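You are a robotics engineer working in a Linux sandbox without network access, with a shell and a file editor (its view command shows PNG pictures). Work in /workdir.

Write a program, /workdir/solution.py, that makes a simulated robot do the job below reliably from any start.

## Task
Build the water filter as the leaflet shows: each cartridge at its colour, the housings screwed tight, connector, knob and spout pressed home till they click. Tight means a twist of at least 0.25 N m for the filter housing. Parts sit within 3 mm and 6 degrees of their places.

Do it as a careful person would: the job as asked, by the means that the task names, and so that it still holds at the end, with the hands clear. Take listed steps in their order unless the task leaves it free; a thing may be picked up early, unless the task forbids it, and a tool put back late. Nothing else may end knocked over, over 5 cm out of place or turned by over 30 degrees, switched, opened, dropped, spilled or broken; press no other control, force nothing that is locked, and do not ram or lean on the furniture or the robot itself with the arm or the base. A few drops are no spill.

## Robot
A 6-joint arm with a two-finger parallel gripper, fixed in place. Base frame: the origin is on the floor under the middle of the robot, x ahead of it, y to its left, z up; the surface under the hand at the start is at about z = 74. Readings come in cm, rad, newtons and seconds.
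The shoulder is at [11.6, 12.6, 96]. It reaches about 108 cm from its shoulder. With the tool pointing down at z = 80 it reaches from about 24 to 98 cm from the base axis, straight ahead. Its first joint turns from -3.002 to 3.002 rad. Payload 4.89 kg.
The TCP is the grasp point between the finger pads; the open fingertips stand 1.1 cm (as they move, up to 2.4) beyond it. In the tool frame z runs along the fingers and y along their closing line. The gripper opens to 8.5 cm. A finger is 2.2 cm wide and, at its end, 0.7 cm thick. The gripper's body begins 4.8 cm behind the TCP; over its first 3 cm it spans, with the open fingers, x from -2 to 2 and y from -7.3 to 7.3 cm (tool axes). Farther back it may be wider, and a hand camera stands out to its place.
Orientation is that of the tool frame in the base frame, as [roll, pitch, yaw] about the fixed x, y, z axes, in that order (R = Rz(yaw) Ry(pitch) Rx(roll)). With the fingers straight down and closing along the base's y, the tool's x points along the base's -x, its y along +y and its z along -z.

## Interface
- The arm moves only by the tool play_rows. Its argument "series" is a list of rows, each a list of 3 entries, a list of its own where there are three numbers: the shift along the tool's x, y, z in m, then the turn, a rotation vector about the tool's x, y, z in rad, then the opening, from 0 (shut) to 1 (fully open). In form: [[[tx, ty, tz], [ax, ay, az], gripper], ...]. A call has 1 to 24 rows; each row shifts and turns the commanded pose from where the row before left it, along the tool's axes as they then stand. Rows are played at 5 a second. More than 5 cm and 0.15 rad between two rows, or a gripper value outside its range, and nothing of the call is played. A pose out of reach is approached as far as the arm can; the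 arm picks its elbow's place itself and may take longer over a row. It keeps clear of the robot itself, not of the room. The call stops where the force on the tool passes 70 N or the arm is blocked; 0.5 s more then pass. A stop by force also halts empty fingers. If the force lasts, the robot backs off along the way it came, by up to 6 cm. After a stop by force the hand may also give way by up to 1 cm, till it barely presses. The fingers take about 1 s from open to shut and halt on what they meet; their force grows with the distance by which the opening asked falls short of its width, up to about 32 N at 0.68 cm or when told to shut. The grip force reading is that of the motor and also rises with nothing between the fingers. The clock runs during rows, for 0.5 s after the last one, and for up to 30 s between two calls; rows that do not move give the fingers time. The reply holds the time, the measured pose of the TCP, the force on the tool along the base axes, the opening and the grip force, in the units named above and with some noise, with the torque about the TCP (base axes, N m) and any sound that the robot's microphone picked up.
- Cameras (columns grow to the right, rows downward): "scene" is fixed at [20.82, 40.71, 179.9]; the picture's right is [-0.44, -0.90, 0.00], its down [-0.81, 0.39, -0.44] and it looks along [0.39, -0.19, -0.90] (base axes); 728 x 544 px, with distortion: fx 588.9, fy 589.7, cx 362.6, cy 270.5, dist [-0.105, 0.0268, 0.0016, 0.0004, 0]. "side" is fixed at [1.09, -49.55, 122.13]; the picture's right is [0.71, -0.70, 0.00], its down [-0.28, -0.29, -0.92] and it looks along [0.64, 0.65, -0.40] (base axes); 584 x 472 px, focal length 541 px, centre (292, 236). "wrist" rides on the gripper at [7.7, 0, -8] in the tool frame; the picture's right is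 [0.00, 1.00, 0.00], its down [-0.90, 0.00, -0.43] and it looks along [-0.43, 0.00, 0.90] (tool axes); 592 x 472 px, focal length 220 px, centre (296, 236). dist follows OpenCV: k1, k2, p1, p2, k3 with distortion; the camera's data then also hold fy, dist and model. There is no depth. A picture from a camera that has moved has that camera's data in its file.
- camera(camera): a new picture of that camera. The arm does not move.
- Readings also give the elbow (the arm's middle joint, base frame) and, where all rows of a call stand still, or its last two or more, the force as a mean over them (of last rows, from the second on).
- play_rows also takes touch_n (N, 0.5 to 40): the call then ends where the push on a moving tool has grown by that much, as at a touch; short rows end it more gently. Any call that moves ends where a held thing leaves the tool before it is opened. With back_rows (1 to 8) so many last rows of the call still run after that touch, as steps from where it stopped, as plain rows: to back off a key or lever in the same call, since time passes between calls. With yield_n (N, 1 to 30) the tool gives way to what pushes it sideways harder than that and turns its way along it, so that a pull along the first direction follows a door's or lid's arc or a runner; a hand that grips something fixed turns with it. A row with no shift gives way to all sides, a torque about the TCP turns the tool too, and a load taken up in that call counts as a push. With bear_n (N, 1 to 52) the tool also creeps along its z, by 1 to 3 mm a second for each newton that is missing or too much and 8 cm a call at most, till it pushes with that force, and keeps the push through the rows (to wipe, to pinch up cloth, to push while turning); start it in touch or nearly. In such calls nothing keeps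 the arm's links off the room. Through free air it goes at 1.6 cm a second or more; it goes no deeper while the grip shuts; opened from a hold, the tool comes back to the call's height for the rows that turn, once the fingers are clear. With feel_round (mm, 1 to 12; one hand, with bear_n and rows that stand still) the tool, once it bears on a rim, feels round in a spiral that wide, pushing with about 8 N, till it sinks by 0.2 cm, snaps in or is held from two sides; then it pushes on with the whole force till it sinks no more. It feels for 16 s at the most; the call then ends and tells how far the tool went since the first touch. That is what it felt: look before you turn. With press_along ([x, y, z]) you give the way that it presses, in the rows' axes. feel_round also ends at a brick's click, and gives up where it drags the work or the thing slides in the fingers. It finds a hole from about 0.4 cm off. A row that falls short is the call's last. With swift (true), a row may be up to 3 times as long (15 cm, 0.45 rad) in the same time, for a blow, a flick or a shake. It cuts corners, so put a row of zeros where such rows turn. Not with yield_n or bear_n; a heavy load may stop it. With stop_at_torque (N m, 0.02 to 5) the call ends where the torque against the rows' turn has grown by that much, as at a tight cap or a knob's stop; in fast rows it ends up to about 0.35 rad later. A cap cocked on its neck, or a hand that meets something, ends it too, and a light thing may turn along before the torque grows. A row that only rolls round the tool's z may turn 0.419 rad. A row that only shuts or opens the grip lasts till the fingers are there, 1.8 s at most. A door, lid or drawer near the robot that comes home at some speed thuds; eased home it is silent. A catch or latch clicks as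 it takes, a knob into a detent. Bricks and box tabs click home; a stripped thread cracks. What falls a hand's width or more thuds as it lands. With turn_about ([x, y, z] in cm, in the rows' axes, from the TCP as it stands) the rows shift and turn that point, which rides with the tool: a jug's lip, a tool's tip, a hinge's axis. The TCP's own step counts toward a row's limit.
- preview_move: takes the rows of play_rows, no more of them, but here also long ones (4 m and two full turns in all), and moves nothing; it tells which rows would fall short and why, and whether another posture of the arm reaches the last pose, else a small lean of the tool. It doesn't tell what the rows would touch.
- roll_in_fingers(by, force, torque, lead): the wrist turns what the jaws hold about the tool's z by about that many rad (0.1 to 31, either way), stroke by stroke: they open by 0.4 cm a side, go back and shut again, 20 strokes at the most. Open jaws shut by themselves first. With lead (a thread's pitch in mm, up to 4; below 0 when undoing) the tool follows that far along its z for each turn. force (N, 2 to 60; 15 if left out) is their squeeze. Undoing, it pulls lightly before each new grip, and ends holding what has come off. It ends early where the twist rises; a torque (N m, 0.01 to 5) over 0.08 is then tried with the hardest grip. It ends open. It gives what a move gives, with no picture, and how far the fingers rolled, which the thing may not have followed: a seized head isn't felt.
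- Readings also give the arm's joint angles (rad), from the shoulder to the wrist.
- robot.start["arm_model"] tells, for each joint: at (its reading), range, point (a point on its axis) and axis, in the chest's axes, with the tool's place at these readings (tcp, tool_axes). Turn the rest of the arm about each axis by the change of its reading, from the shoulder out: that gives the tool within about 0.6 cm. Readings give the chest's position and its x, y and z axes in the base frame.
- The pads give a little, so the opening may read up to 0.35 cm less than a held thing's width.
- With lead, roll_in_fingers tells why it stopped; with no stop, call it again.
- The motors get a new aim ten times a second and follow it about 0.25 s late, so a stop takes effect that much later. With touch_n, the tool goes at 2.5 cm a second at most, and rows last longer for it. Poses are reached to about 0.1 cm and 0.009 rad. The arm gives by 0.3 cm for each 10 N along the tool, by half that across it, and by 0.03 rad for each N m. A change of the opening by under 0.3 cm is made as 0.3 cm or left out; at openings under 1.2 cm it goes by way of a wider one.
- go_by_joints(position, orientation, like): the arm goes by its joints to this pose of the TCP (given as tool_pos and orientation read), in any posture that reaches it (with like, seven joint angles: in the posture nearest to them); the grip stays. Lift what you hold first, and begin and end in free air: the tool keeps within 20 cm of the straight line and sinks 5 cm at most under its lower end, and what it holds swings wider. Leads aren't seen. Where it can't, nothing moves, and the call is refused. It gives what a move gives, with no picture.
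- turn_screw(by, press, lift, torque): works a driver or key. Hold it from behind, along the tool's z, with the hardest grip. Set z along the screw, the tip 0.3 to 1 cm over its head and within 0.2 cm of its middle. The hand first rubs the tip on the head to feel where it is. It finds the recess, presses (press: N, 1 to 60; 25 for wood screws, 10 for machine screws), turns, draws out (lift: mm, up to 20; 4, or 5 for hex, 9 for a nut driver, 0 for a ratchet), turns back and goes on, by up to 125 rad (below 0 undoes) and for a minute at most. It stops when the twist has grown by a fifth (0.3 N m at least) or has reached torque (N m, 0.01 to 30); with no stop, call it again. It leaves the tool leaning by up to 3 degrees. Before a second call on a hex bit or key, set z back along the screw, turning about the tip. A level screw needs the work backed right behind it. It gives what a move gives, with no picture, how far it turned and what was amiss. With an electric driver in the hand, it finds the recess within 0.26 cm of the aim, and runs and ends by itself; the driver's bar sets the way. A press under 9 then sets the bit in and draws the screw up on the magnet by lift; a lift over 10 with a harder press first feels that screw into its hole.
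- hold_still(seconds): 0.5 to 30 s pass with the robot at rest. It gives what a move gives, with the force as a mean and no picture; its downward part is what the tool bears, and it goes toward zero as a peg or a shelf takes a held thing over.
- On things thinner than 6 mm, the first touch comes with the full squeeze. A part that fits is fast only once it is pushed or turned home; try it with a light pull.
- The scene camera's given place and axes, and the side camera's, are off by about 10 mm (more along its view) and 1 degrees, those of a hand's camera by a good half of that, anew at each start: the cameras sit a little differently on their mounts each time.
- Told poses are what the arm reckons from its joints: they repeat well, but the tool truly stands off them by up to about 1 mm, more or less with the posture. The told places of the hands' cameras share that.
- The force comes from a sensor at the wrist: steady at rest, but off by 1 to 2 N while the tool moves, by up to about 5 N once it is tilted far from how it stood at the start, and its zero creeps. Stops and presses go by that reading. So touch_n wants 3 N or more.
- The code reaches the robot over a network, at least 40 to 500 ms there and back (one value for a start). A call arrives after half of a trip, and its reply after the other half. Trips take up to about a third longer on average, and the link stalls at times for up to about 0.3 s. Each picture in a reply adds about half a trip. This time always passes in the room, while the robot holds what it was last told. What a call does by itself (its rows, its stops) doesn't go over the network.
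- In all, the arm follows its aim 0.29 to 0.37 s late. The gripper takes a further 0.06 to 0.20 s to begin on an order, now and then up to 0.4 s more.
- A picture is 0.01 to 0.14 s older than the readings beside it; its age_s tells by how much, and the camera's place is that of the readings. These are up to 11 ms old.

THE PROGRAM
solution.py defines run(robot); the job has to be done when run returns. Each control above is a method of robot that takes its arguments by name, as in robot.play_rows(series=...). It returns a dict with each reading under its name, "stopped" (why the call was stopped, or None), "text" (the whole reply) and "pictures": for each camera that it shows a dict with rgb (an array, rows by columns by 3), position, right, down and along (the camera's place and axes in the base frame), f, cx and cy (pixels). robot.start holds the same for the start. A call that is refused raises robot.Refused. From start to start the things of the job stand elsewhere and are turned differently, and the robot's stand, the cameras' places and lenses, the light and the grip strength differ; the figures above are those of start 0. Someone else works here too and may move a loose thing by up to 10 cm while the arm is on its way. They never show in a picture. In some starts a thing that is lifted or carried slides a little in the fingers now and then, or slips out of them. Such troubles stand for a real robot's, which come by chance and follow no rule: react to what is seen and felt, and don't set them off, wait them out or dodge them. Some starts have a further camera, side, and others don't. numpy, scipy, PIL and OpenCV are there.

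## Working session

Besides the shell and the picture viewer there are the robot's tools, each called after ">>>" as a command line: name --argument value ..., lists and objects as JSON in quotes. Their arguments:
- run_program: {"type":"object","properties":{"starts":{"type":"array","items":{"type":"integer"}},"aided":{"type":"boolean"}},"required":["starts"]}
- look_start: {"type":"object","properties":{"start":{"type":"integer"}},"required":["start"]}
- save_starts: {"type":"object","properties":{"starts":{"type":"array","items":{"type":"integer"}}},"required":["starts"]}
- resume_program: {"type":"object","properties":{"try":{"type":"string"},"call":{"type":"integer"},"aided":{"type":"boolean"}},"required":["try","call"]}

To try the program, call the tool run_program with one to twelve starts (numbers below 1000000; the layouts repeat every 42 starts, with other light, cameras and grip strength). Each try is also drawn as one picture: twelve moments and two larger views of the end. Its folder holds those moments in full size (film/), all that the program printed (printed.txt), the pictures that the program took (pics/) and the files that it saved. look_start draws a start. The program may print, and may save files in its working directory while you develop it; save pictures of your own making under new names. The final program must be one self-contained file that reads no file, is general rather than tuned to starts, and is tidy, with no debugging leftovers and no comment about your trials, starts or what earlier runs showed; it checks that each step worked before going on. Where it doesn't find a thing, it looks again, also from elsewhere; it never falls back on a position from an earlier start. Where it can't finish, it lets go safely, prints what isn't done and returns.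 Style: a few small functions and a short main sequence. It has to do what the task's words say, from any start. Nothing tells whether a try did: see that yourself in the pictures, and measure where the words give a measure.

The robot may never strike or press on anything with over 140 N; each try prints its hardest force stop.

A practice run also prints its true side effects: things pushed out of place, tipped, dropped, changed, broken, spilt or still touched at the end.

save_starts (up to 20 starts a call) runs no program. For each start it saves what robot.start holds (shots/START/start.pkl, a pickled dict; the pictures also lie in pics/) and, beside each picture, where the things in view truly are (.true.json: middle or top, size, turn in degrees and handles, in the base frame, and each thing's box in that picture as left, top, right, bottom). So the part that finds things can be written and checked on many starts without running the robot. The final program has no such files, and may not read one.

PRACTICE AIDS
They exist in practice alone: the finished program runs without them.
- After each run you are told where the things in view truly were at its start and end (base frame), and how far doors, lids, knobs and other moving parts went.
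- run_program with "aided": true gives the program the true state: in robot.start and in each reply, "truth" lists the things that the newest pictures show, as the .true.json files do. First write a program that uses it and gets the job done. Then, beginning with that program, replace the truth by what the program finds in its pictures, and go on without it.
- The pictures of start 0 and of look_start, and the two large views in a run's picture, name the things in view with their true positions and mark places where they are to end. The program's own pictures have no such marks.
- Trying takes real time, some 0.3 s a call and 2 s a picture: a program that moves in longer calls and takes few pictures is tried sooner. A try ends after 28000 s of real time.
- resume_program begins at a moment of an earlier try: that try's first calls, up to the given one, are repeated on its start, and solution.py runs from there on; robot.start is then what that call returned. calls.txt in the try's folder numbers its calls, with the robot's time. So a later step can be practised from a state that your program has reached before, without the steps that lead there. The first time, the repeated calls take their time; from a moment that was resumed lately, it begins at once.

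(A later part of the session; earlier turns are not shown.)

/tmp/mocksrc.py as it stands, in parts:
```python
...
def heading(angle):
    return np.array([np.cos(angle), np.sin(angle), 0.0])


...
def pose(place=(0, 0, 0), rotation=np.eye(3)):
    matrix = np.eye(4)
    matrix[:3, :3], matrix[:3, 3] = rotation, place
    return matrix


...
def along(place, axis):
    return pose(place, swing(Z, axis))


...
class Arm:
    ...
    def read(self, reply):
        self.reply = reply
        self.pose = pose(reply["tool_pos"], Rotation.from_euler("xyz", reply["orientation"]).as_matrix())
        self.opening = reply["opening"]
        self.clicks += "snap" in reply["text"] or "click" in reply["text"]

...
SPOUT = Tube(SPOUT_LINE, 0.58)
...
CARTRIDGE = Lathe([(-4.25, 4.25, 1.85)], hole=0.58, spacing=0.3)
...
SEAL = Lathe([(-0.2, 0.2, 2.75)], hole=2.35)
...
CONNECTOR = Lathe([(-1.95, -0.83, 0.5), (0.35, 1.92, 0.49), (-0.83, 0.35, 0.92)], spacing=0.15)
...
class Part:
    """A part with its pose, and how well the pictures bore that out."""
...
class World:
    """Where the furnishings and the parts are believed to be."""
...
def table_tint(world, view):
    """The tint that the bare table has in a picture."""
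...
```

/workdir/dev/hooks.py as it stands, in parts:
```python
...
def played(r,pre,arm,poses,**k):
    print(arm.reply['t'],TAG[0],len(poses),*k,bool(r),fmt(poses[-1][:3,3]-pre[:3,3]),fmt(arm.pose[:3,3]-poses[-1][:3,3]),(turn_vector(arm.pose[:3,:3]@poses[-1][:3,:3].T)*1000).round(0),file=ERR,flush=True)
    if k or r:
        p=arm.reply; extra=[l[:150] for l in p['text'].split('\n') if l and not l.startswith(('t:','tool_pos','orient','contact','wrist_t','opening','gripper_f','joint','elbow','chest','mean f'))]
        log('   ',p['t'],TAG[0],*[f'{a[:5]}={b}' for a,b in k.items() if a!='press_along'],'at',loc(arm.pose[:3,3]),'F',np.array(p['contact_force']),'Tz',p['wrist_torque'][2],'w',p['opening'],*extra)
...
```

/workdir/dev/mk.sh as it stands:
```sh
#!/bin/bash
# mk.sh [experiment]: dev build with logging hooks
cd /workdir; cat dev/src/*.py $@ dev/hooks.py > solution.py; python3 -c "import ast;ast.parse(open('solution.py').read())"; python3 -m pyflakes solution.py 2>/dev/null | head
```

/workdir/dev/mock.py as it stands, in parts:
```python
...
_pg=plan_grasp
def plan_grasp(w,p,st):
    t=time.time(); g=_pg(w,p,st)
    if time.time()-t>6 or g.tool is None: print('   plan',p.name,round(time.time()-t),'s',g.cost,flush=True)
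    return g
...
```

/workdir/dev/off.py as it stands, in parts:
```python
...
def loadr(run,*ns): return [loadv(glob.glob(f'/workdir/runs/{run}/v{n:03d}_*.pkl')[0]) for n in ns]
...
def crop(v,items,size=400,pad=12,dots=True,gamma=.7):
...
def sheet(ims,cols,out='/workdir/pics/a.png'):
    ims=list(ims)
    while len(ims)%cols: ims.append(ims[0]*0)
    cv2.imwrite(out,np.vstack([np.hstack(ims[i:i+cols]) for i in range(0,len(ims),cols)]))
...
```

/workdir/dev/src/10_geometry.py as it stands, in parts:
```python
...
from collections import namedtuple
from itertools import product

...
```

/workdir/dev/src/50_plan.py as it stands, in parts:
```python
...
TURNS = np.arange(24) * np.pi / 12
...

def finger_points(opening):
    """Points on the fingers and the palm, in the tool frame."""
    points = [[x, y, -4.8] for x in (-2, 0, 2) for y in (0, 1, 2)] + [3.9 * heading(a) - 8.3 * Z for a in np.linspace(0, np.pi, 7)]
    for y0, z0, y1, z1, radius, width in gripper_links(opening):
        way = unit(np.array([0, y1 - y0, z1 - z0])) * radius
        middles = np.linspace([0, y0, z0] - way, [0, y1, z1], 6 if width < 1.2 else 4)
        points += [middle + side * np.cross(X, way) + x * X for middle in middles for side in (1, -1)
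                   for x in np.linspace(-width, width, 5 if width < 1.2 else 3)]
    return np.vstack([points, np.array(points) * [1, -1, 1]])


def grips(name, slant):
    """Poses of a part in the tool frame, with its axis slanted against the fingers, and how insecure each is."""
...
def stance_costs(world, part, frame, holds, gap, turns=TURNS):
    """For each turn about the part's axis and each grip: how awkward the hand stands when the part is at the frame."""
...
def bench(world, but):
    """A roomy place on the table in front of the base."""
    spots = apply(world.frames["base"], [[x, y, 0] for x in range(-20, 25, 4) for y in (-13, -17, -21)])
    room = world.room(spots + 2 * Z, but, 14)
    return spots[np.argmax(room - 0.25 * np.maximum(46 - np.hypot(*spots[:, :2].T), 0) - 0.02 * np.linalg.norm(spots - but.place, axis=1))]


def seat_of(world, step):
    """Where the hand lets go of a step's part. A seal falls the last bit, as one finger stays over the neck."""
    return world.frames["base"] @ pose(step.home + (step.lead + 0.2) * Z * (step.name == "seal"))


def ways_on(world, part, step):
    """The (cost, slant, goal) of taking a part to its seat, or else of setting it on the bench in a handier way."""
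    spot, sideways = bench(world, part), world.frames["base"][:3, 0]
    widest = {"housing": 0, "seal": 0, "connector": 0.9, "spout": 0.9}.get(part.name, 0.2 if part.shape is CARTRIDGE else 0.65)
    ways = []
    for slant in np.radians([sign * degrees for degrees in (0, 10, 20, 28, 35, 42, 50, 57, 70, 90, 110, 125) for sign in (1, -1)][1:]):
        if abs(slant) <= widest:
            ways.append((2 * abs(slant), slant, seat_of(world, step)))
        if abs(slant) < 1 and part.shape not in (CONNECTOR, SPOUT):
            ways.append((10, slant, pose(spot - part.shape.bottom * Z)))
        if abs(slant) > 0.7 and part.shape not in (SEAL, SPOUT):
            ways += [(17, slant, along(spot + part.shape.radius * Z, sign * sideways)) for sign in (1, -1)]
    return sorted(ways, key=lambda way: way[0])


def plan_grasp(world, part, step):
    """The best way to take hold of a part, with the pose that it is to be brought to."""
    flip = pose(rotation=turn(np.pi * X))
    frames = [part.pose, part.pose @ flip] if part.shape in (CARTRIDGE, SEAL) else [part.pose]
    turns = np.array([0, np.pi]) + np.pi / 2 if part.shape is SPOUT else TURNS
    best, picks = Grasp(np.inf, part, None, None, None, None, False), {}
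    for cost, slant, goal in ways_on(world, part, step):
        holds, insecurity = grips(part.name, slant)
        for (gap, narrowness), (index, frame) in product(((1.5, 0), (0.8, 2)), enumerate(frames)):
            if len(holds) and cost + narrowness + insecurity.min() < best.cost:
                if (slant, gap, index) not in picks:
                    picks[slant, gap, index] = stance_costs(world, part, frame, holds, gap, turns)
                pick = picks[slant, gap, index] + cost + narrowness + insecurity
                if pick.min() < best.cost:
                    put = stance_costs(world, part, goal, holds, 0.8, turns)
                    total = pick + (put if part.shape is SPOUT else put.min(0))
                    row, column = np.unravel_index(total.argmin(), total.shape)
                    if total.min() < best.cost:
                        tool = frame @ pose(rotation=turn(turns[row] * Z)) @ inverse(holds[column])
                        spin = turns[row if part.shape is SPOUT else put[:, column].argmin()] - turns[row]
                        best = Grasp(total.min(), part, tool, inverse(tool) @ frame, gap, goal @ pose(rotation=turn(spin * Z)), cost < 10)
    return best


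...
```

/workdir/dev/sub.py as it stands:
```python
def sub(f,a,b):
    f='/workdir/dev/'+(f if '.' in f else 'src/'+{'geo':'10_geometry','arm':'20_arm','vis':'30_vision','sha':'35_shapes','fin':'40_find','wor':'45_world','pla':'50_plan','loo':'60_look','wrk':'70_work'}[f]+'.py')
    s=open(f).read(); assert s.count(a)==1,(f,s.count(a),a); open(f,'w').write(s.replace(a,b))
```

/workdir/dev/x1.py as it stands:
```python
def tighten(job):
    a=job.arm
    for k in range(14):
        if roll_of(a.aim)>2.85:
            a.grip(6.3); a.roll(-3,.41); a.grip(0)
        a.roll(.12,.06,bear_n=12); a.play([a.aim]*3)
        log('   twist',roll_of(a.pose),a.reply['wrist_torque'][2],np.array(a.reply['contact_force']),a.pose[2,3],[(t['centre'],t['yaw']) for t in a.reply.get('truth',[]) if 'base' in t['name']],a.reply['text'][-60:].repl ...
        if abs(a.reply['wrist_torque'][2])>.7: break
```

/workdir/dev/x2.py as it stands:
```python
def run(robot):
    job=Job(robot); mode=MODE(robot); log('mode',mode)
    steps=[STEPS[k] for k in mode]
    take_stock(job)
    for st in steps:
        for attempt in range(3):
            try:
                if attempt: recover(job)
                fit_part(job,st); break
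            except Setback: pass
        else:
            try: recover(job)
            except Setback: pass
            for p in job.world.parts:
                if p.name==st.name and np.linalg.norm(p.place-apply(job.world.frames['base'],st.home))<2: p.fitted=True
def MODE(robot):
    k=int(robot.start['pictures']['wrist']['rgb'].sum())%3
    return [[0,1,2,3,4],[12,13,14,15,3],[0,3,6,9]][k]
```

```bash
cd /workdir/dev; python3 - <<'E'
from sub import sub
s=open('src/50_plan.py').read()
a=s.index('def ways_on'); b=s.index('def plan_grasp')
s=s[:a]+'''def ways_on(world, part, step):
    """Yields (cost, slant, goal): the ways of taking a part to its seat, then of standing it on the bench, then of
    laying it there so that it can be stood up."""
    slants = np.radians([sign * degrees for degrees in (0, 10, 20, 28, 35, 42, 50, 57, 70, 90, 110, 125) for sign in (1, -1)][1:])
    widest = {"housing": 0, "seal": 0, "connector": 0.9, "spout": 0.9}.get(part.name, 0.2 if part.shape is CARTRIDGE else 0.65)
    yield from ((2 * abs(slant), slant, seat_of(world, step)) for slant in slants if abs(slant) <= widest)
    spot = bench(world, part)
    if part.shape not in (CONNECTOR, SPOUT):
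        yield from ((10, slant, pose(spot - part.shape.bottom * Z)) for slant in slants if abs(slant) < 1)
    if part.shape not in (SEAL, SPOUT):
        lying = [along(spot + part.shape.radius * Z, heading(angle)) for angle in TURNS[::3]]
        costs = [stance_costs(world, part, frame, grips(part.name, 0.75)[0], 1.5).min() for frame in lying]
        yield from ((15 + costs[k], slant, lying[k]) for k in np.argsort(costs)[:3] for slant in slants if abs(slant) > 0.7)


'''+s[b:]
open('src/50_plan.py','w').write(s)
sub('pla','''        holds, insecurity = grips(part.name, slant)
''','''        if cost >= best.cost:
            break
        holds, insecurity = grips(part.name, slant)
''')
sub('pla','def finger_points','@lru_cache\ndef finger_points')
sub('geo','from itertools','from functools import lru_cache\nfrom itertools')
E
(timeout 500 ./par.sh mock.py $(seq 0 11) > /tmp/mock.txt 2>&1 &) ; cd ..; dev/mk.sh dev/x1.py dev/x2.py
```

```text
(no output)
```

>>> run_program --starts '[0,1,2,3,5,31]' --aided true

```text
start 0: the program ran to its end; ended at 301 s after 138 calls; force stops 0; side effects: filter spout is still touched; picture: runs/015_start0/film.png
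truly, at the start (base frame, cm): filter base middle [57.0, 20.4, 76.6], turned -83.0 degrees; housing seal middle [53.0, 58.5, 75.9], turned -90.0 degrees; sediment cartridge middle [75.7, 47.6, 78.2], turned -158.0 degrees; end cap middle [70.2, 55.4, 75.6], turned 102.0 degrees; housing seal middle [53.0, 51.5, 75.9], turned -90.0 degrees; carbon cartridge middle [68.2, 34.1, 75.8], turned 93.0 degrees; end cap middle [61.0, 51.5, 75.6], turned -90.0 degrees; housing seal middle [53.0, 44.5, 75.9], turned -90.0 degrees; mineral cartridge middle [62.1, 67.3, 75.9], turned -176.0 degrees; end cap middle [61.0, 44.5, 75.6], turned -90.0 degrees; spout collar middle [46.9, -13.1, 74.6], turned 42.0 degrees; filter housing middle [69.0, -6.7, 79.9], turned -90.0 degrees; filter housing middle [69.0, -14.5, 79.9], turned -90.0 degrees; filter housing middle [69.0, -22.3, 79.9], turned -90.0 degrees; hose connector middle [44.9, -4.1, 74.9], turned -83.0 degrees; filter spout middle [56.3, -22.5, 82.9], turned -90.0 degrees
truly, at the end (base frame, cm): filter base middle [56.9, 20.3, 76.6], turned -83.0 degrees; housing seal middle [53.0, 58.5, 75.9], turned -90.0 degrees; sediment cartridge middle [75.7, 47.6, 78.2], turned -158.0 degrees; end cap middle [70.2, 55.4, 75.6], turned 102.0 degrees; housing seal middle [53.0, 51.5, 75.9], turned -90.0 degrees; carbon cartridge middle [68.2, 34.1, 75.8], turned 93.0 degrees; end cap middle [61.0, 51.5, 75.6], turned -90.0 degrees; housing seal middle [53.0, 44.5, 75.9], turned -90.0 degrees; mineral cartridge middle [62.1, 67.3, 75.9], turned -176.0 degrees; end cap middle [61.0, 44.5, 75.6], turned -90.0 degrees; spout collar middle [60.0, 8.6, 77.4], turned 34.0 degrees; filter housing middle [69.0, -6.7, 79.9], turned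 -90.0 degrees; filter housing middle [69.0, -14.5, 79.9], turned -90.0 degrees; filter housing middle [69.0, -22.3, 79.9], turned -90.0 degrees; hose connector middle [55.0, 36.8, 78.8], turned 168.0 degrees; filter spout middle [55.9, 8.0, 88.1], turned -83.0 degrees
299 the spout did not go home
455, in g
    try: r=f(*a,**k)
           ~^^^^^^^^
  File "solution.py", line 1377, in recover
    set_down(job, pose(bench(job.world, part) - part.shape.bottom * Z, rotation))
                                                ^^^^^^^^^^^^^^^^^
AttributeError: 'Tube' object has no attribute 'bottom'

start 1: the program ran to its end; ended at 332 s after 181 calls; force stops 0; side effects: none; picture: runs/015_start1/film.png
truly, at the start (base frame, cm): filter base middle [63.9, 25.3, 76.6], turned -89.0 degrees; housing seal middle [58.2, 64.6, 75.9], turned -90.0 degrees; sediment cartridge middle [74.2, 57.6, 79.2], turned -90.0 degrees; end cap middle [40.5, 36.7, 74.6], turned -66.0 degrees; housing seal middle [58.2, 57.6, 75.9], turned -90.0 degrees; carbon cartridge middle [70.7, 40.4, 75.8], turned -6.0 degrees; end cap middle [66.2, 57.6, 75.6], turned -90.0 degrees; housing seal middle [58.2, 50.6, 75.9], turned -90.0 degrees; mineral cartridge middle [77.0, 63.6, 79.2], turned -54.0 degrees; end cap middle [51.6, 24.5, 74.6], turned -113.0 degrees; spout collar middle [61.5, 2.5, 75.4], turned 100.0 degrees; filter housing middle [74.0, -1.7, 79.9], turned -90.0 degrees; filter housing middle [74.2, -12.0, 77.7], turned 89.0 degrees; filter housing middle [86.0, -19.7, 76.7], turned 72.0 degrees; hose connector middle [52.6, -5.0, 74.9], turned 171.0 degrees; filter spout middle [61.3, -17.5, 82.9], turned -90.0 degrees
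truly, at the end (base frame, cm): filter base middle [63.8, 25.3, 76.6], turned -89.0 degrees; housing seal middle [64.0, 19.6, 77.0], turned -136.0 degrees; sediment cartridge middle [63.7, 36.5, 81.0], turned -105.0 degrees; end cap middle [40.5, 36.7, 74.6], turned -66.0 degrees; housing seal middle [63.7, 28.0, 77.0], turned -120.0 degrees; carbon cartridge middle [63.7, 28.0, 81.0], turned -171.0 degrees; end cap middle [66.2, 57.6, 75.6], turned -90.0 degrees; housing seal middle [63.6, 36.4, 77.0], turned -108.0 degrees; mineral cartridge middle [77.0, 63.6, 79.2], turned -54.0 degrees; end cap middle [51.6, 24.5, 74.6], turned -113.0 degrees; spout collar middle [61.5, 2.5, 75.4], turned 100.0 degrees; filter housing middle [74.0, -1.7, 79.9], turned -90.0 degrees; filter housing middle [74.2, -12.0, 77.7], turned 89.0 degrees; filter housing middle [86.0, -19.7, 76.7], turned 72.0 degrees; hose connector middle [52.6, -5.0, 74.9], turned 171.0 degrees; filter spout middle [61.3, -17.5, 82.9], turned -90.0 degrees
end 331 cpu 37

start 2: the program ran to its end; ended at 283 s after 166 calls; force stops 0; side effects: none; picture: runs/015_start2/film.png
truly, at the start (base frame, cm): filter base middle [59.6, 13.3, 76.6], turned -91.0 degrees; housing seal middle [53.0, 53.5, 75.9], turned -90.0 degrees; sediment cartridge middle [77.1, 42.7, 78.2], turned -161.0 degrees; end cap middle [65.9, 65.3, 74.6], turned 77.0 degrees; housing seal middle [53.0, 46.5, 75.9], turned -90.0 degrees; carbon cartridge middle [68.9, 29.9, 75.9], turned 179.0 degrees; end cap middle [61.0, 46.5, 75.6], turned -90.0 degrees; housing seal middle [53.0, 39.5, 75.9], turned -90.0 degrees; mineral cartridge middle [66.7, 45.8, 79.2], turned -89.0 degrees; end cap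 middle [34.2, 36.1, 74.6], turned 138.0 degrees; spout collar middle [48.0, -13.8, 75.2], turned -14.0 degrees; filter housing middle [67.1, -10.8, 77.7], turned -13.0 degrees; filter housing middle [69.0, -19.5, 79.9], turned -90.0 degrees; filter housing middle [69.0, -27.3, 79.9], turned -90.0 degrees; hose connector middle [43.1, -6.8, 74.9], turned 178.0 degrees; filter spout middle [56.3, -27.5, 82.9], turned -90.0 degrees
truly, at the end (base frame, cm): filter base middle [59.6, 13.3, 76.6], turned -91.0 degrees; housing seal middle [59.4, 7.6, 77.0], turned -132.0 degrees; sediment cartridge middle [59.9, 24.6, 81.0], turned -163.0 degrees; end cap middle [65.9, 65.3, 74.6], turned 77.0 degrees; housing seal middle [59.6, 16.0, 77.0], turned -121.0 degrees; carbon cartridge middle [59.7, 16.0, 81.0], turned -29.0 degrees; end cap middle [61.0, 46.5, 75.6], turned -90.0 degrees; housing seal middle [59.8, 24.5, 77.0], turned -106.0 degrees; mineral cartridge middle [66.7, 45.8, 79.2], turned -89.0 degrees; end cap middle [34.2, 36.1, 74.6], turned 138.0 degrees; spout collar middle [48.0, -13.8, 75.2], turned -14.0 degrees; filter housing middle [67.1, -10.8, 77.7], turned -13.0 degrees; filter housing middle [69.0, -19.5, 79.9], turned -90.0 degrees; filter housing middle [69.0, -27.3, 79.9], turned -90.0 degrees; hose connector middle [43.1, -6.8, 74.9], turned 178.0 degrees; filter spout middle [56.3, -27.5, 82.9], turned -90.0 degrees
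end 282 cpu 32

start 3: the program ran to its end; ended at 261 s after 142 calls; force stops 0; side effects: none; picture: runs/015_start3/film.png
truly, at the start (base frame, cm): filter base middle [57.3, 19.5, 76.6], turned -81.0 degrees; housing seal middle [53.7, 60.0, 75.9], turned -91.0 degrees; sediment cartridge middle [68.8, 54.8, 79.2], turned 82.0 degrees; end cap middle [61.5, 46.6, 75.6], turned 24.0 degrees; housing seal middle [53.6, 53.0, 75.9], turned -91.0 degrees; carbon cartridge middle [69.4, 45.7, 79.2], turned -91.0 degrees; end cap middle [61.6, 52.9, 75.6], turned -91.0 degrees; housing seal middle [53.4, 46.0, 75.9], turned -91.0 degrees; mineral cartridge middle [71.8, 70.7, 75.8], turned 180.0 degrees; end cap middle [39.6, 51.5, 74.6], turned 157.0 degrees; spout collar middle [48.3, -17.6, 75.3], turned 159.0 degrees; filter housing middle [69.0, -6.7, 79.9], turned -90.0 degrees; filter housing middle [69.0, -14.5, 79.9], turned -90.0 degrees; filter housing middle [69.0, -22.3, 79.9], turned -90.0 degrees; hose connector middle [46.6, -11.3, 74.9], turned -79.0 degrees; filter spout middle [56.3, -22.5, 82.9], turned -90.0 degrees
truly, at the end (base frame, cm): filter base middle [57.2, 19.5, 76.6], turned -80.0 degrees; housing seal middle [53.7, 60.0, 75.9], turned -91.0 degrees; sediment cartridge middle [55.4, 30.5, 81.0], turned 76.0 degrees; end cap middle [61.5, 46.6, 75.6], turned 24.0 degrees; housing seal middle [53.6, 53.0, 75.9], turned -91.0 degrees; carbon cartridge middle [69.4, 45.7, 79.2], turned -91.0 degrees; end cap middle [61.6, 52.9, 75.6], turned -91.0 degrees; housing seal middle [55.3, 30.6, 77.0], turned -126.0 degrees; mineral cartridge middle [71.8, 70.7, 75.8], turned 180.0 degrees; end cap middle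 [55.3, 30.6, 85.0], turned 133.0 degrees; spout collar middle [48.3, -17.6, 75.3], turned 159.0 degrees; filter housing middle [55.3, 30.5, 82.1], turned -45.0 degrees; filter housing middle [69.0, -14.5, 79.9], turned -90.0 degrees; filter housing middle [69.0, -22.3, 79.9], turned -90.0 degrees; hose connector middle [46.6, -11.3, 74.9], turned -79.0 degrees; filter spout middle [56.3, -22.5, 82.9], turned -90.0 degrees
end 260 cpu 35

start 5: the program ran to its end; ended at 272 s after 143 calls; force stops 0; side effects: none; picture: runs/015_start5/film.png
truly, at the start (base frame, cm): filter base middle [59.3, 25.6, 76.6], turned -94.0 degrees; housing seal middle [53.0, 63.5, 75.9], turned -90.0 degrees; sediment cartridge middle [72.2, 56.0, 79.2], turned -90.0 degrees; end cap middle [42.4, 48.8, 74.6], turned -147.0 degrees; housing seal middle [53.0, 56.5, 75.9], turned -90.0 degrees; carbon cartridge middle [66.0, 50.0, 79.2], turned 149.0 degrees; end cap middle [61.0, 56.5, 75.6], turned -90.0 degrees; housing seal middle [53.0, 49.5, 75.9], turned -90.0 degrees; mineral cartridge middle [71.1, 69.6, 78.2], turned -164.0 degrees; end cap middle [48.5, 23.8, 74.6], turned 132.0 degrees; spout collar middle [80.9, -7.1, 74.6], turned 77.0 degrees; filter housing middle [69.0, -1.7, 79.9], turned -90.0 degrees; filter housing middle [68.0, -8.4, 77.7], turned 150.0 degrees; filter housing middle [69.0, -17.3, 79.9], turned -90.0 degrees; hose connector middle [47.1, -3.7, 74.9], turned 136.0 degrees; filter spout middle [56.3, -17.5, 82.9], turned -90.0 degrees
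truly, at the end (base frame, cm): filter base middle [59.3, 25.6, 76.6], turned -94.0 degrees; housing seal middle [58.9, 19.8, 77.0], turned -117.0 degrees; sediment cartridge middle [60.0, 36.8, 81.0], turned -93.0 degrees; end cap middle [42.4, 48.8, 74.6], turned -147.0 degrees; housing seal middle [59.5, 28.3, 77.0], turned -125.0 degrees; carbon cartridge middle [59.5, 28.3, 81.0], turned 131.0 degrees; end cap middle [61.0, 56.5, 75.6], turned -90.0 degrees; housing seal middle [60.0, 36.6, 77.0], turned -93.0 degrees; mineral cartridge middle [71.1, 69.6, 78.2], turned -164.0 degrees; end cap middle [48.5, 23.8, 74.6], turned 132.0 degrees; spout collar middle [80.9, -7.1, 74.6], turned 77.0 degrees; filter housing middle [69.0, -1.7, 79.9], turned -90.0 degrees; filter housing middle [68.0, -8.4, 77.7], turned 150.0 degrees; filter housing middle [69.0, -17.3, 79.9], turned -90.0 degrees; hose connector middle [47.1, -3.7, 74.9], turned 136.0 degrees; filter spout middle [56.3, -17.5, 82.9], turned -90.0 degrees
end 270 cpu 30

start 31: the program ran to its end; ended at 277 s after 150 calls; force stops 0; side effects: none; picture: runs/015_start31/film.png
truly, at the start (base frame, cm): filter base middle [59.3, 13.8, 76.6], turned -97.0 degrees; housing seal middle [53.0, 53.5, 75.9], turned -90.0 degrees; sediment cartridge middle [71.8, 45.8, 79.2], turned -86.0 degrees; end cap middle [67.9, 52.3, 75.6], turned -126.0 degrees; housing seal middle [53.0, 46.5, 75.9], turned -90.0 degrees; carbon cartridge middle [69.0, 39.5, 79.2], turned -90.0 degrees; end cap middle [61.0, 46.5, 75.6], turned -90.0 degrees; housing seal middle [53.0, 39.5, 75.9], turned -90.0 degrees; mineral cartridge middle [73.7, 62.1, 78.2], turned -13.0 degrees; end cap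 middle [82.7, 47.3, 74.6], turned -164.0 degrees; spout collar middle [80.2, -19.2, 74.6], turned -50.0 degrees; filter housing middle [69.0, -11.7, 79.9], turned -90.0 degrees; filter housing middle [69.0, -19.5, 79.9], turned -90.0 degrees; filter housing middle [69.0, -27.3, 79.9], turned -90.0 degrees; hose connector middle [43.5, -7.6, 74.9], turned -39.0 degrees; filter spout middle [56.3, -27.5, 82.9], turned -90.0 degrees
truly, at the end (base frame, cm): filter base middle [59.3, 13.8, 76.6], turned -97.0 degrees; housing seal middle [58.6, 8.0, 77.0], turned -128.0 degrees; sediment cartridge middle [60.6, 24.9, 81.0], turned -108.0 degrees; end cap middle [67.9, 52.3, 75.6], turned -126.0 degrees; housing seal middle [59.6, 16.4, 77.0], turned -128.0 degrees; carbon cartridge middle [59.6, 16.4, 81.0], turned -96.0 degrees; end cap middle [61.0, 46.5, 75.6], turned -90.0 degrees; housing seal middle [60.5, 24.9, 77.0], turned -113.0 degrees; mineral cartridge middle [73.7, 62.1, 78.2], turned -13.0 degrees; end cap middle [82.7, 47.3, 74.6], turned -164.0 degrees; spout collar middle [80.2, -19.2, 74.6], turned -50.0 degrees; filter housing middle [69.0, -11.7, 79.9], turned -90.0 degrees; filter housing middle [69.0, -19.5, 79.9], turned -90.0 degrees; filter housing middle [69.0, -27.3, 79.9], turned -90.0 degrees; hose connector middle [43.5, -7.6, 74.9], turned -39.0 degrees; filter spout middle [56.3, -27.5, 82.9], turned -90.0 degrees
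end 276 cpu 28
```

```bash
cd /workdir; cat /tmp/mock.txt
```

```text
   plan cap 8 s 2.8656690086711114
   plan cap 8 s 2.8725630098493693
   plan collar 3 s inf
   SETBACK choose_grasp collar the collar lies where it can't be gripped
   plan collar 3 s inf
   SETBACK choose_grasp collar the collar lies where it can't be gripped
   plan collar 3 s inf
   SETBACK choose_grasp collar the collar lies where it can't be gripped
0 sim 678 calls 314 pics 102 cpu 49 carb:up c16 b-50 l40 | mine:up c16 b-50 l40 | conn:lie c17 b-90 l2 | conn:seat c8 b-35 l55
   plan cap 6 s 2.893493400746533
   plan cap 7 s 2.8975450378590835
   plan collar 11 s 4.706126251244052
1 sim 809 calls 371 pics 120 cpu 54 carb:lie c20 b-90 l26 | carb:up c16 b-57 l33 | mine:up c11 b-20 l20 | hous:up c15 b-42 l50 | hous:up c16 b57 l34 | conn:lie c18 b-90 l19 | conn:seat c8 b-35 l55 | coll:seat c5 b-10 l22
   plan cap 8 s 2.861118979963555
   plan knob 12 s 0.8794514998063351
   plan connector 18 s 8.168764137334957
   plan collar 32 s 4.637232953500778
2 sim 736 calls 334 pics 108 cpu 101 carb:up c19 b-50 l40n | hous:up c16 b-57 l36 | conn:lie c18 b90 l3 | conn:seat c8 b-35 l55 | coll:seat c5 b-10 l18
   plan cap 8 s 2.8763129435073895
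   plan cap 8 s 2.8742987130219486
   plan collar 6 s 4.669260344494873
3 sim 683 calls 310 pics 100 cpu 49 mine:up c16 b-50 l41 | conn:seat c14 b-50 l42n | coll:seat c5 b-10 l18
   plan cap 7 s 3.318417041174065
4 sim 718 calls 332 pics 108 cpu 34 sedi:up c17 b50 l44 | mine:up c11 b-20 l20 | conn:lie c17 b-90 l12 | conn:seat c8 b-35 l55 | coll:seat c4 b-10 l10
   plan cap 6 s 2.9095079372588453
   plan cap 7 s 2.8811023081417346
5 sim 713 calls 331 pics 108 cpu 37 mine:up c11 b-20 l20 | hous:up c15 b50 l41 | conn:lie c20 b110 l22 | conn:seat c8 b-42 l48
   plan cap 6 s 2.8750939926785457
   plan cap 8 s 4.3945375903365695
6 sim 797 calls 361 pics 116 cpu 44 cap:seat c4 b10 l10 | hous:up c16 b-50 l42 | hous:up c17 b-57 l37 | hous:lie c19 b-90 l6 | hous:up c15 b-42 l48 | conn:lie c17 b-90 l4 | conn:seat c8 b-35 l55 | coll:seat c5 b0 l25
   plan cap 10 s 3.3009348021138925
   plan cap 8 s 3.503802162326322
7 sim 754 calls 346 pics 112 cpu 46 mine:up c11 b-20 l20 | hous:lie c19 b-90 l4 | hous:up c15 b-35 l55 | conn:lie c18 b90 l12 | conn:seat c8 b-35 l55 | coll:seat c4 b-0 l0
   plan cap 7 s 2.8755030937555657
   plan cap 6 s 2.8772481364226157
8 sim 698 calls 320 pics 104 cpu 35 cap:seat c5 b10 l10 | hous:lie c19 b-90 l4 | hous:up c15 b-42 l48 | conn:seat c11 b-50 l45
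   plan cap 25 s 2.87427188475013
   plan cap 24 s 2.879686966758059
   plan cap 25 s 2.8842026759581896
9 sim 783 calls 357 pics 116 cpu 110 sedi:up c11 b-20 l20 | hous:up c14 b42 l42 | hous:lie c20 b90 l12 | hous:up c14 b-35 l55 | conn:lie c21 b90 l20 | conn:seat c8 b-35 l55
   plan cap 7 s 2.95902703330174
   plan cap 9 s 3.328348383200923
10 sim 715 calls 332 pics 108 cpu 41 cap:seat c6 b-28 l29 | hous:up c18 b-50 l41 | hous:up c15 b-50 l44 | conn:lie c17 b-90 l6 | conn:seat c8 b-35 l55 | coll:seat c5 b20 l16
11 sim 694 calls 321 pics 104 cpu 35 hous:up c15 b50 l41 | hous:up c17 b-50 l41 | conn:seat c9 b-42 l51
```

```bash
cd /workdir; sed -i 's/extra=\[l\[:150\]/extra=[l[:(28 if "changed by as much" in l else 150)]/' dev/hooks.py; cut -c1-250 runs/015_start0/log.txt | sed 's/: the force on the tool changed.*//' | sed -n 5,100p | grep -v Traceback | head -75
```

```text
47.70 stock [7.21 0.17 -6.69] ['base', 'seal board', 'spout board', 'leaflet', 'basket', 'wall'] hous0.68 hous0.67 hous0.67 sedi0.76 carb0.72 mine0.87 cap0.91 cap0.87 cap0.82 seal0.83 seal0.81 seal0.77 knob0.80 conn0.68 coll0.71 spou0.51
78.10 #16 inspect knob True [30.03 -0.51 1.89] moved [-0.03 -0.02 -0.00] 
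78.10 grasp 2 s cost 0.87 slant 0.00 lean 0.00 gap 1.50 seats True roll 1.41
    90.50 pick touch=4 at [30.03 -0.47 3.59] F [0.10 -0.30 0.60] Tz 0.02 w 4.12
93.80 picked w 2.76 [0.01 0.00 0.05]
98.60 #18 inhand 0.72 [0.03 -0.00 0.03] deg 1.14 
98.60 base 0.90 [0.00 0.02 -0.00] 0.05
100.70 #19 inhand 0.85 [-0.00 -0.01 0.02] deg 0.20 
100.70 base 0.83 [-0.01 -0.02 -0.00] -0.05
    108.00 insert touch=4 at [16.03 -1.72 6.11] F [0.40 -0.60 0.70] Tz 0.00 w 2.76
    109.80 insert touch=4 at [16.04 -1.73 5.77] F [-0.20 -0.50 1.20] Tz 0.01 w 2.76 stopped in row 3
    116.70 insert bear_=25 feel_=3 at [16.05 -1.80 5.61] F [0.20 -0.20 -0.20] Tz 0.03 w 2.76 the tool went since the first touch: [-0.08, -0.03, -0.12] heard: snap stopped in row 4: it sank and bears again, or is held from two sides; the commanded po
116.70 inserted short -0.06 [-0.04 -0.03]
120.10 #20 CONFIRMED knob 0.88 [0.03 -0.07 -0.06] deg 0.83 
126.00 #22 inspect connector True [22.96 -14.84 0.85] moved [-0.01 -0.04 -0.03] err[0.10 0.05 -0.11] t94/90
126.00 grasp 1 s cost 17.21 slant -90.00 lean 9.28 gap 1.50 seats False roll 0.86
    139.60 pick touch=4 at [22.90 -15.13 3.21] F [-0.10 -0.30 0.20] Tz 0.00 w 3.24
142.80 picked w 1.76 [0.02 0.00 -0.01]
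142.80 set_down
150.30 #24 inhand 0.65 [0.17 -0.02 -0.01] deg 7.26 err[0.07 -0.05 -0.04] t97/85
    154.80 set_down touch=3 at [-11.74 -21.32 3.29] F [0.40 -0.10 1.40] Tz 0.02 w 1.76 stopped in row 7
164.10 #26 inspect connector True [-12.49 -21.03 0.81] moved [-0.05 0.55 -0.14] err[-0.06 0.12 -0.14] t89/90
164.10 grasp 3 s cost 7.98 slant -42.00 lean 46.63 gap 1.50 seats True roll -0.09
    176.40 pick touch=4 at [-13.21 -20.23 2.68] F [0.60 0.50 1.50] Tz 0.05 w 3.35
179.80 picked w 1.76 [-0.05 0.00 -0.02]
184.90 #28 inhand 0.57 [-0.00 -0.05 0.11] deg 4.73 err[0.00 0.30 0.02] t5/2
184.90 base 0.70 [0.04 -0.03 -0.03] -0.03
187.10 #29 inhand 0.49 [-0.01 -0.00 0.00] deg 0.34 err[-0.05 0.32 -0.02] t0/3
187.10 base 0.52 [0.02 0.01 0.03] -0.03
    194.10 insert touch=4 at [-16.16 -1.95 7.00] F [1.00 0.40 0.20] Tz -0.05 w 1.76 stopped in row 5
    201.60 insert bear_=25 feel_=3 at [-16.17 -1.86 5.44] F [0.60 0.70 -0.70] Tz -0.08 w 1.76 the tool went since the first touch: [0.05, 0.0, -0.68] heard: snap stopped in row 4: it sank and bears again, or is held from two sides; the commanded pose
201.60 inserted short -0.16 [0.23 0.09]
205.30 #30 CONFIRMED connector 0.72 [0.01 0.06 0.02] deg 0.85 err[-0.03 0.01 -0.02] t0/0
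213.40 #32 inspect collar True [32.07 -13.89 0.67] moved [-0.03 -0.03 0.06] err[0.08 0.02 -0.01] t0/0
213.40 grasp 2 s cost 1.63 slant -0.00 lean 0.00 gap 1.50 seats True roll -0.63
    226.50 pick touch=4 at [32.12 -13.91 2.59] F [0.50 -0.10 0.50] Tz 0.01 w 4.88
229.50 picked w 3.41 [-0.04 0.00 -0.01]
233.20 #34 inhand 0.64 [0.04 -0.01 -0.02] deg 0.38 err[0.04 0.03 0.00] t1/0
233.20 base 0.95 [-0.01 -0.04 0.00] -0.06
235.40 #35 inhand 0.66 [0.02 -0.01 0.00] deg 0.90 err[-0.00 0.01 0.04] t1/0
235.40 base 0.93 [-0.01 -0.02 -0.00] -0.09
    243.00 insert touch=4 at [11.93 1.71 6.69] F [0.30 0.00 0.10] Tz -0.01 w 3.41
    245.20 insert touch=4 at [11.96 1.69 5.39] F [0.60 0.00 0.60] Tz 0.01 w 3.41 stopped in row 6
245.20 inserted short 0.10 [0.07 0.01]
248.60 #36 CONFIRMED collar 0.68 [-0.04 0.16 0.06] deg 2.11 err[0.00 -0.14 -0.06] t0/0
254.80 #38 inspect spout True [42.74 -2.08 0.91] moved [0.10 0.12 0.01] err[-0.05 0.05 -0.29] t4/4
254.80 grasp 0 s cost 0.40 slant 0.00 lean 4.27 gap 1.50 seats True roll -0.66
    264.20 pick touch=4 at [42.77 -3.05 14.24] F [0.30 0.10 0.50] Tz 0.00 w 2.68
267.40 picked w 1.16 [-0.02 0.00 -0.03]
270.70 #40 inhand 0.69 [-2.92 -0.00 0.62] deg 16.02 err[-0.06 1.34 0.03] t16/1
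270.70 base 0.91 [-0.03 0.01 0.02] 0.11
273.30 #41 inhand 0.82 [0.01 -0.00 -0.01] deg 0.44 err[0.02 1.23 -0.43] t0/15
273.30 base 0.88 [-0.01 0.03 -0.01] -0.05
    279.20 insert touch=4 at [12.00 2.70 18.54] F [0.00 -0.20 0.70] Tz 0.01 w 1.16
    281.60 insert touch=4 at [12.01 2.70 17.30] F [0.60 -0.50 1.60] Tz -0.01 w 1.16 stopped in row 7
    299.30 insert bear_=22 feel_=3 at [12.21 2.75 17.11] F [3.00 1.20 8.10] Tz -0.02 w 1.16 the tool went since the first touch: [0.05, -0.17, -0.17]
299.30 SETBACK insert the spout did not go home
299.30 recover
  File "solution.py", line 1502, in run
    try: _run(robot); print('end',int(now()),'cpu',int(time.process_time()))
         ~~~~^^^^^^^
  File "solution.py", line 1418, in run
    if attempt: recover(job)
                ~~~~~~~^^^^^
  File "solution.py", line 1455, in g
    try: r=f(*a,**k)
           ~^^^^^^^^
  File "solution.py", line 1377, in recover
    set_down(job, pose(bench(job.world, part) - part.shape.bottom * Z, rotation))
                                                ^^^^^^^^^^^^^^^^^
AttributeError: 'Tube' object has no attribute 'bottom'
```

```bash
cd /workdir; cut -c1-250 runs/015_start3/log.txt | sed 's/: the force on the tool changed.*//' | sed -n 5,100p
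```

```text
42.30 stock [8.28 0.25 -8.31] ['base', 'seal board', 'spout board', 'leaflet', 'basket', 'wall'] hous0.68 hous0.65 hous0.65 sedi0.63 carb0.83 mine0.74 cap0.90 cap0.86 cap0.84 seal0.81 seal0.80 seal0.72 knob0.80 conn0.80 coll0.66 spou0.51
70.80 #16 inspect seal True [-26.77 0.55 1.90] moved [-0.00 -0.01 0.00] err[0.04 -0.06 0.05] t0/0
70.80 grasp 0 s cost 0.24 slant 0.00 lean 0.00 gap 1.50 seats True roll -0.18
    81.20 pick touch=4 at [-28.83 -0.94 4.14] F [-1.40 0.10 0.70] Tz 0.00 w 2.12
84.10 picked w 0.65 [-0.01 0.00 -0.18]
87.20 #18 inhand 0.69 [0.05 0.16 0.01] deg 0.39 err[0.08 -0.14 0.09] t0/0
87.20 base 0.85 [0.04 -0.00 -0.04] 0.03
88.80 #19 inhand 0.65 [0.02 0.01 0.00] deg 0.32 err[0.02 -0.19 0.05] t1/1
88.80 base 0.70 [0.02 -0.00 -0.03] -0.09
91.70 drop_seal
    94.60 drop_seal touch=3 at [-13.28 0.11 7.10] F [-0.30 -0.50 0.50] Tz 0.01 w 0.65
    96.20 drop_seal touch=3 at [-13.28 0.10 6.99] F [-0.30 -0.20 0.20] Tz -0.01 w 0.65 stopped in row 4
99.50 #20 CONFIRMED seal 0.59 [-0.14 -0.02 0.11] deg 0.92 err[0.15 -0.06 -0.06] t0/0
105.10 #22 inspect sediment cartridge True [-33.03 17.15 5.20] moved [0.06 -0.01 -0.10] err[0.03 -0.05 -0.01] t0/0
105.10 grasp 1 s cost 0.46 slant -0.00 lean 0.01 gap 1.50 seats True roll 0.03
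    112.90 pick touch=4 at [-33.03 17.19 8.39] F [-0.50 -0.50 1.00] Tz 0.01 w 5.20
115.80 picked w 3.76 [0.01 0.00 0.02]
119.10 #24 inhand 0.66 [0.02 0.00 -0.04] deg 0.21 err[0.08 -0.15 -0.03] t0/0
119.10 base 0.87 [-0.03 -0.02 -0.03] -0.01
120.70 #25 inhand 0.74 [0.04 0.00 -0.03] deg 0.37 err[0.12 -0.19 0.10] t1/1
120.70 base 0.84 [0.01 0.04 -0.00] -0.04
    127.00 insert touch=4 at [-11.24 0.04 11.78] F [0.20 -0.10 0.20] Tz 0.01 w 3.76
    129.00 insert touch=4 at [-11.23 0.06 10.25] F [-0.40 0.20 0.90] Tz 0.02 w 3.76 stopped in row 6
129.00 inserted short 0.10 [-0.01 -0.01]
132.10 #26 CONFIRMED sediment cartridge 0.85 [-0.02 -0.06 0.34] deg 0.55 err[0.03 -0.12 -0.03] t0/0
138.40 #28 inspect cap True [-34.45 -12.30 0.76] moved [0.00 -0.02 0.09] err[0.04 -0.10 0.13] t4/0
138.40 grasp 6 s cost 2.93 slant -0.00 lean 3.68 gap 1.50 seats True roll -0.08
    154.70 pick touch=4 at [-34.40 -12.35 2.51] F [-0.20 0.20 0.40] Tz 0.00 w 5.97
157.50 picked w 4.35 [0.02 0.00 0.05]
160.60 #30 inhand 0.89 [-0.01 0.00 0.03] deg 3.42 err[0.04 -0.05 0.04] t4/4
160.60 base 0.81 [-0.00 -0.01 0.00] 0.13
162.20 #31 inhand 0.84 [0.00 0.00 -0.00] deg 0.42 err[0.02 -0.15 0.02] t0/1
162.20 base 0.88 [-0.02 -0.02 -0.01] -0.06
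    168.60 insert touch=4 at [-11.24 -0.07 12.97] F [-0.20 -0.90 0.90] Tz 0.00 w 4.35 stopped in row 7
168.60 inserted short 0.19 [0.02 0.07]
171.70 #32 CONFIRMED cap 0.76 [-0.06 0.11 0.21] deg 1.56 err[0.12 -0.18 -0.09] t0/0
177.20 #34 inspect housing True [27.65 7.37 5.95] moved [0.01 -0.04 -0.11] err[-0.04 -0.08 -0.13] t0/0
177.20 grasp 1 s cost 1.94 slant -0.00 lean 0.01 gap 1.50 seats True roll 0.20
    186.50 pick touch=4 at [27.67 7.36 10.33] F [-0.70 -0.20 1.10] Tz 0.00 w 6.83
189.40 picked w 5.32 [-0.01 0.00 0.09]
192.80 #36 inhand 0.64 [0.02 0.01 -0.10] deg 0.54 err[0.08 -0.12 -0.09] t1/0
192.80 base 0.84 [0.01 -0.04 0.02] 0.12
194.50 #37 inhand 0.63 [0.00 0.01 -0.03] deg 0.29 err[0.10 -0.14 -0.01] t0/0
194.50 base 0.84 [-0.02 0.00 0.00] -0.02
    198.70 insert touch=4 at [-11.24 0.13 19.94] F [-0.60 -0.10 0.10] Tz 0.02 w 5.32
    203.30 insert touch=4 at [-11.25 0.14 13.33] F [-0.20 -0.50 1.00] Tz 0.01 w 5.32 stopped in row 19
203.30 inserted short 0.06 [0.08 0.02]
205.80 screw
    215.80 screw bear_=6 stop_=0.2 at [-11.14 0.01 12.77] F [-2.40 -4.90 7.30] Tz 0.08 w 5.36
    228.90 screw bear_=6 stop_=0.2 at [-11.19 0.00 12.31] F [-1.50 -4.70 5.40] Tz 0.04 w 5.32
    242.10 screw bear_=6 stop_=0.2 at [-11.13 0.01 11.80] F [-0.40 -5.10 6.50] Tz 0.05 w 5.29
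    253.60 screw bear_=6 stop_=0.2 at [-11.34 0.13 11.54] F [1.80 0.50 -0.40] Tz -0.32 w 5.32 stopped in row 9: the torque grew by the amount asked; the commanded pose is now the measured one
    255.00 screw bear_=12 at [-11.34 0.16 11.51] F [-2.80 -1.80 12.10] Tz 0.80 w 5.29
   twist -0.48 0.75 [-3.70 -1.30 12.40] 85.44 [([57.2, 19.5, 76.6], -80.0)] 
260.20 #38 CONFIRMED housing 0.33 [-0.04 0.07 -1.12] deg 1.45 err[0.04 -0.02 -0.07] t0/0
```

```bash
cd /workdir/dev; cat >> off.py <<'E'
def worldof(v):
    w=World(); w.frames=v.d['frames']; w.parts=[]
    for n,p,f in v.d['parts']: q=Part(n,p); q.fitted=f; w.parts.append(q)
    w.held=v.d['held'] and w.parts[v.d['held'][0]]; w.grip=v.d['held'] and v.d['held'][1]
    v.table=table_tint(w,v); return w
E
cat > m21.py <<'E'
from off import *
V=loadr('015_start0',39,40,41); ims=[]
for v in V:
    w=worldof(v); p=[p for p in w.parts if p.name=='spout'][0]
    ims+=[crop(v,[(SPOUT,p.pose)],450,30,dots=False)]
v=V[1]; w=worldof(v); ims+=[crop(v,[(SPOUT,w.held.pose)],450,30)]
v=loadr('010_start12',26)[0]; ims+=[cv2.resize(v.rgb[100:472,110:482,::-1],(450,450))]
v=loadr('015_start0',37)[0]; w=worldof(v); p=[p for p in w.parts if p.name=='spout'][0]; ims+=[crop(v,[(SPOUT,p.pose)],450,30,dots=False)]
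sheet(ims,3)
E
python3 m21.py
```

```text
(no output)
```

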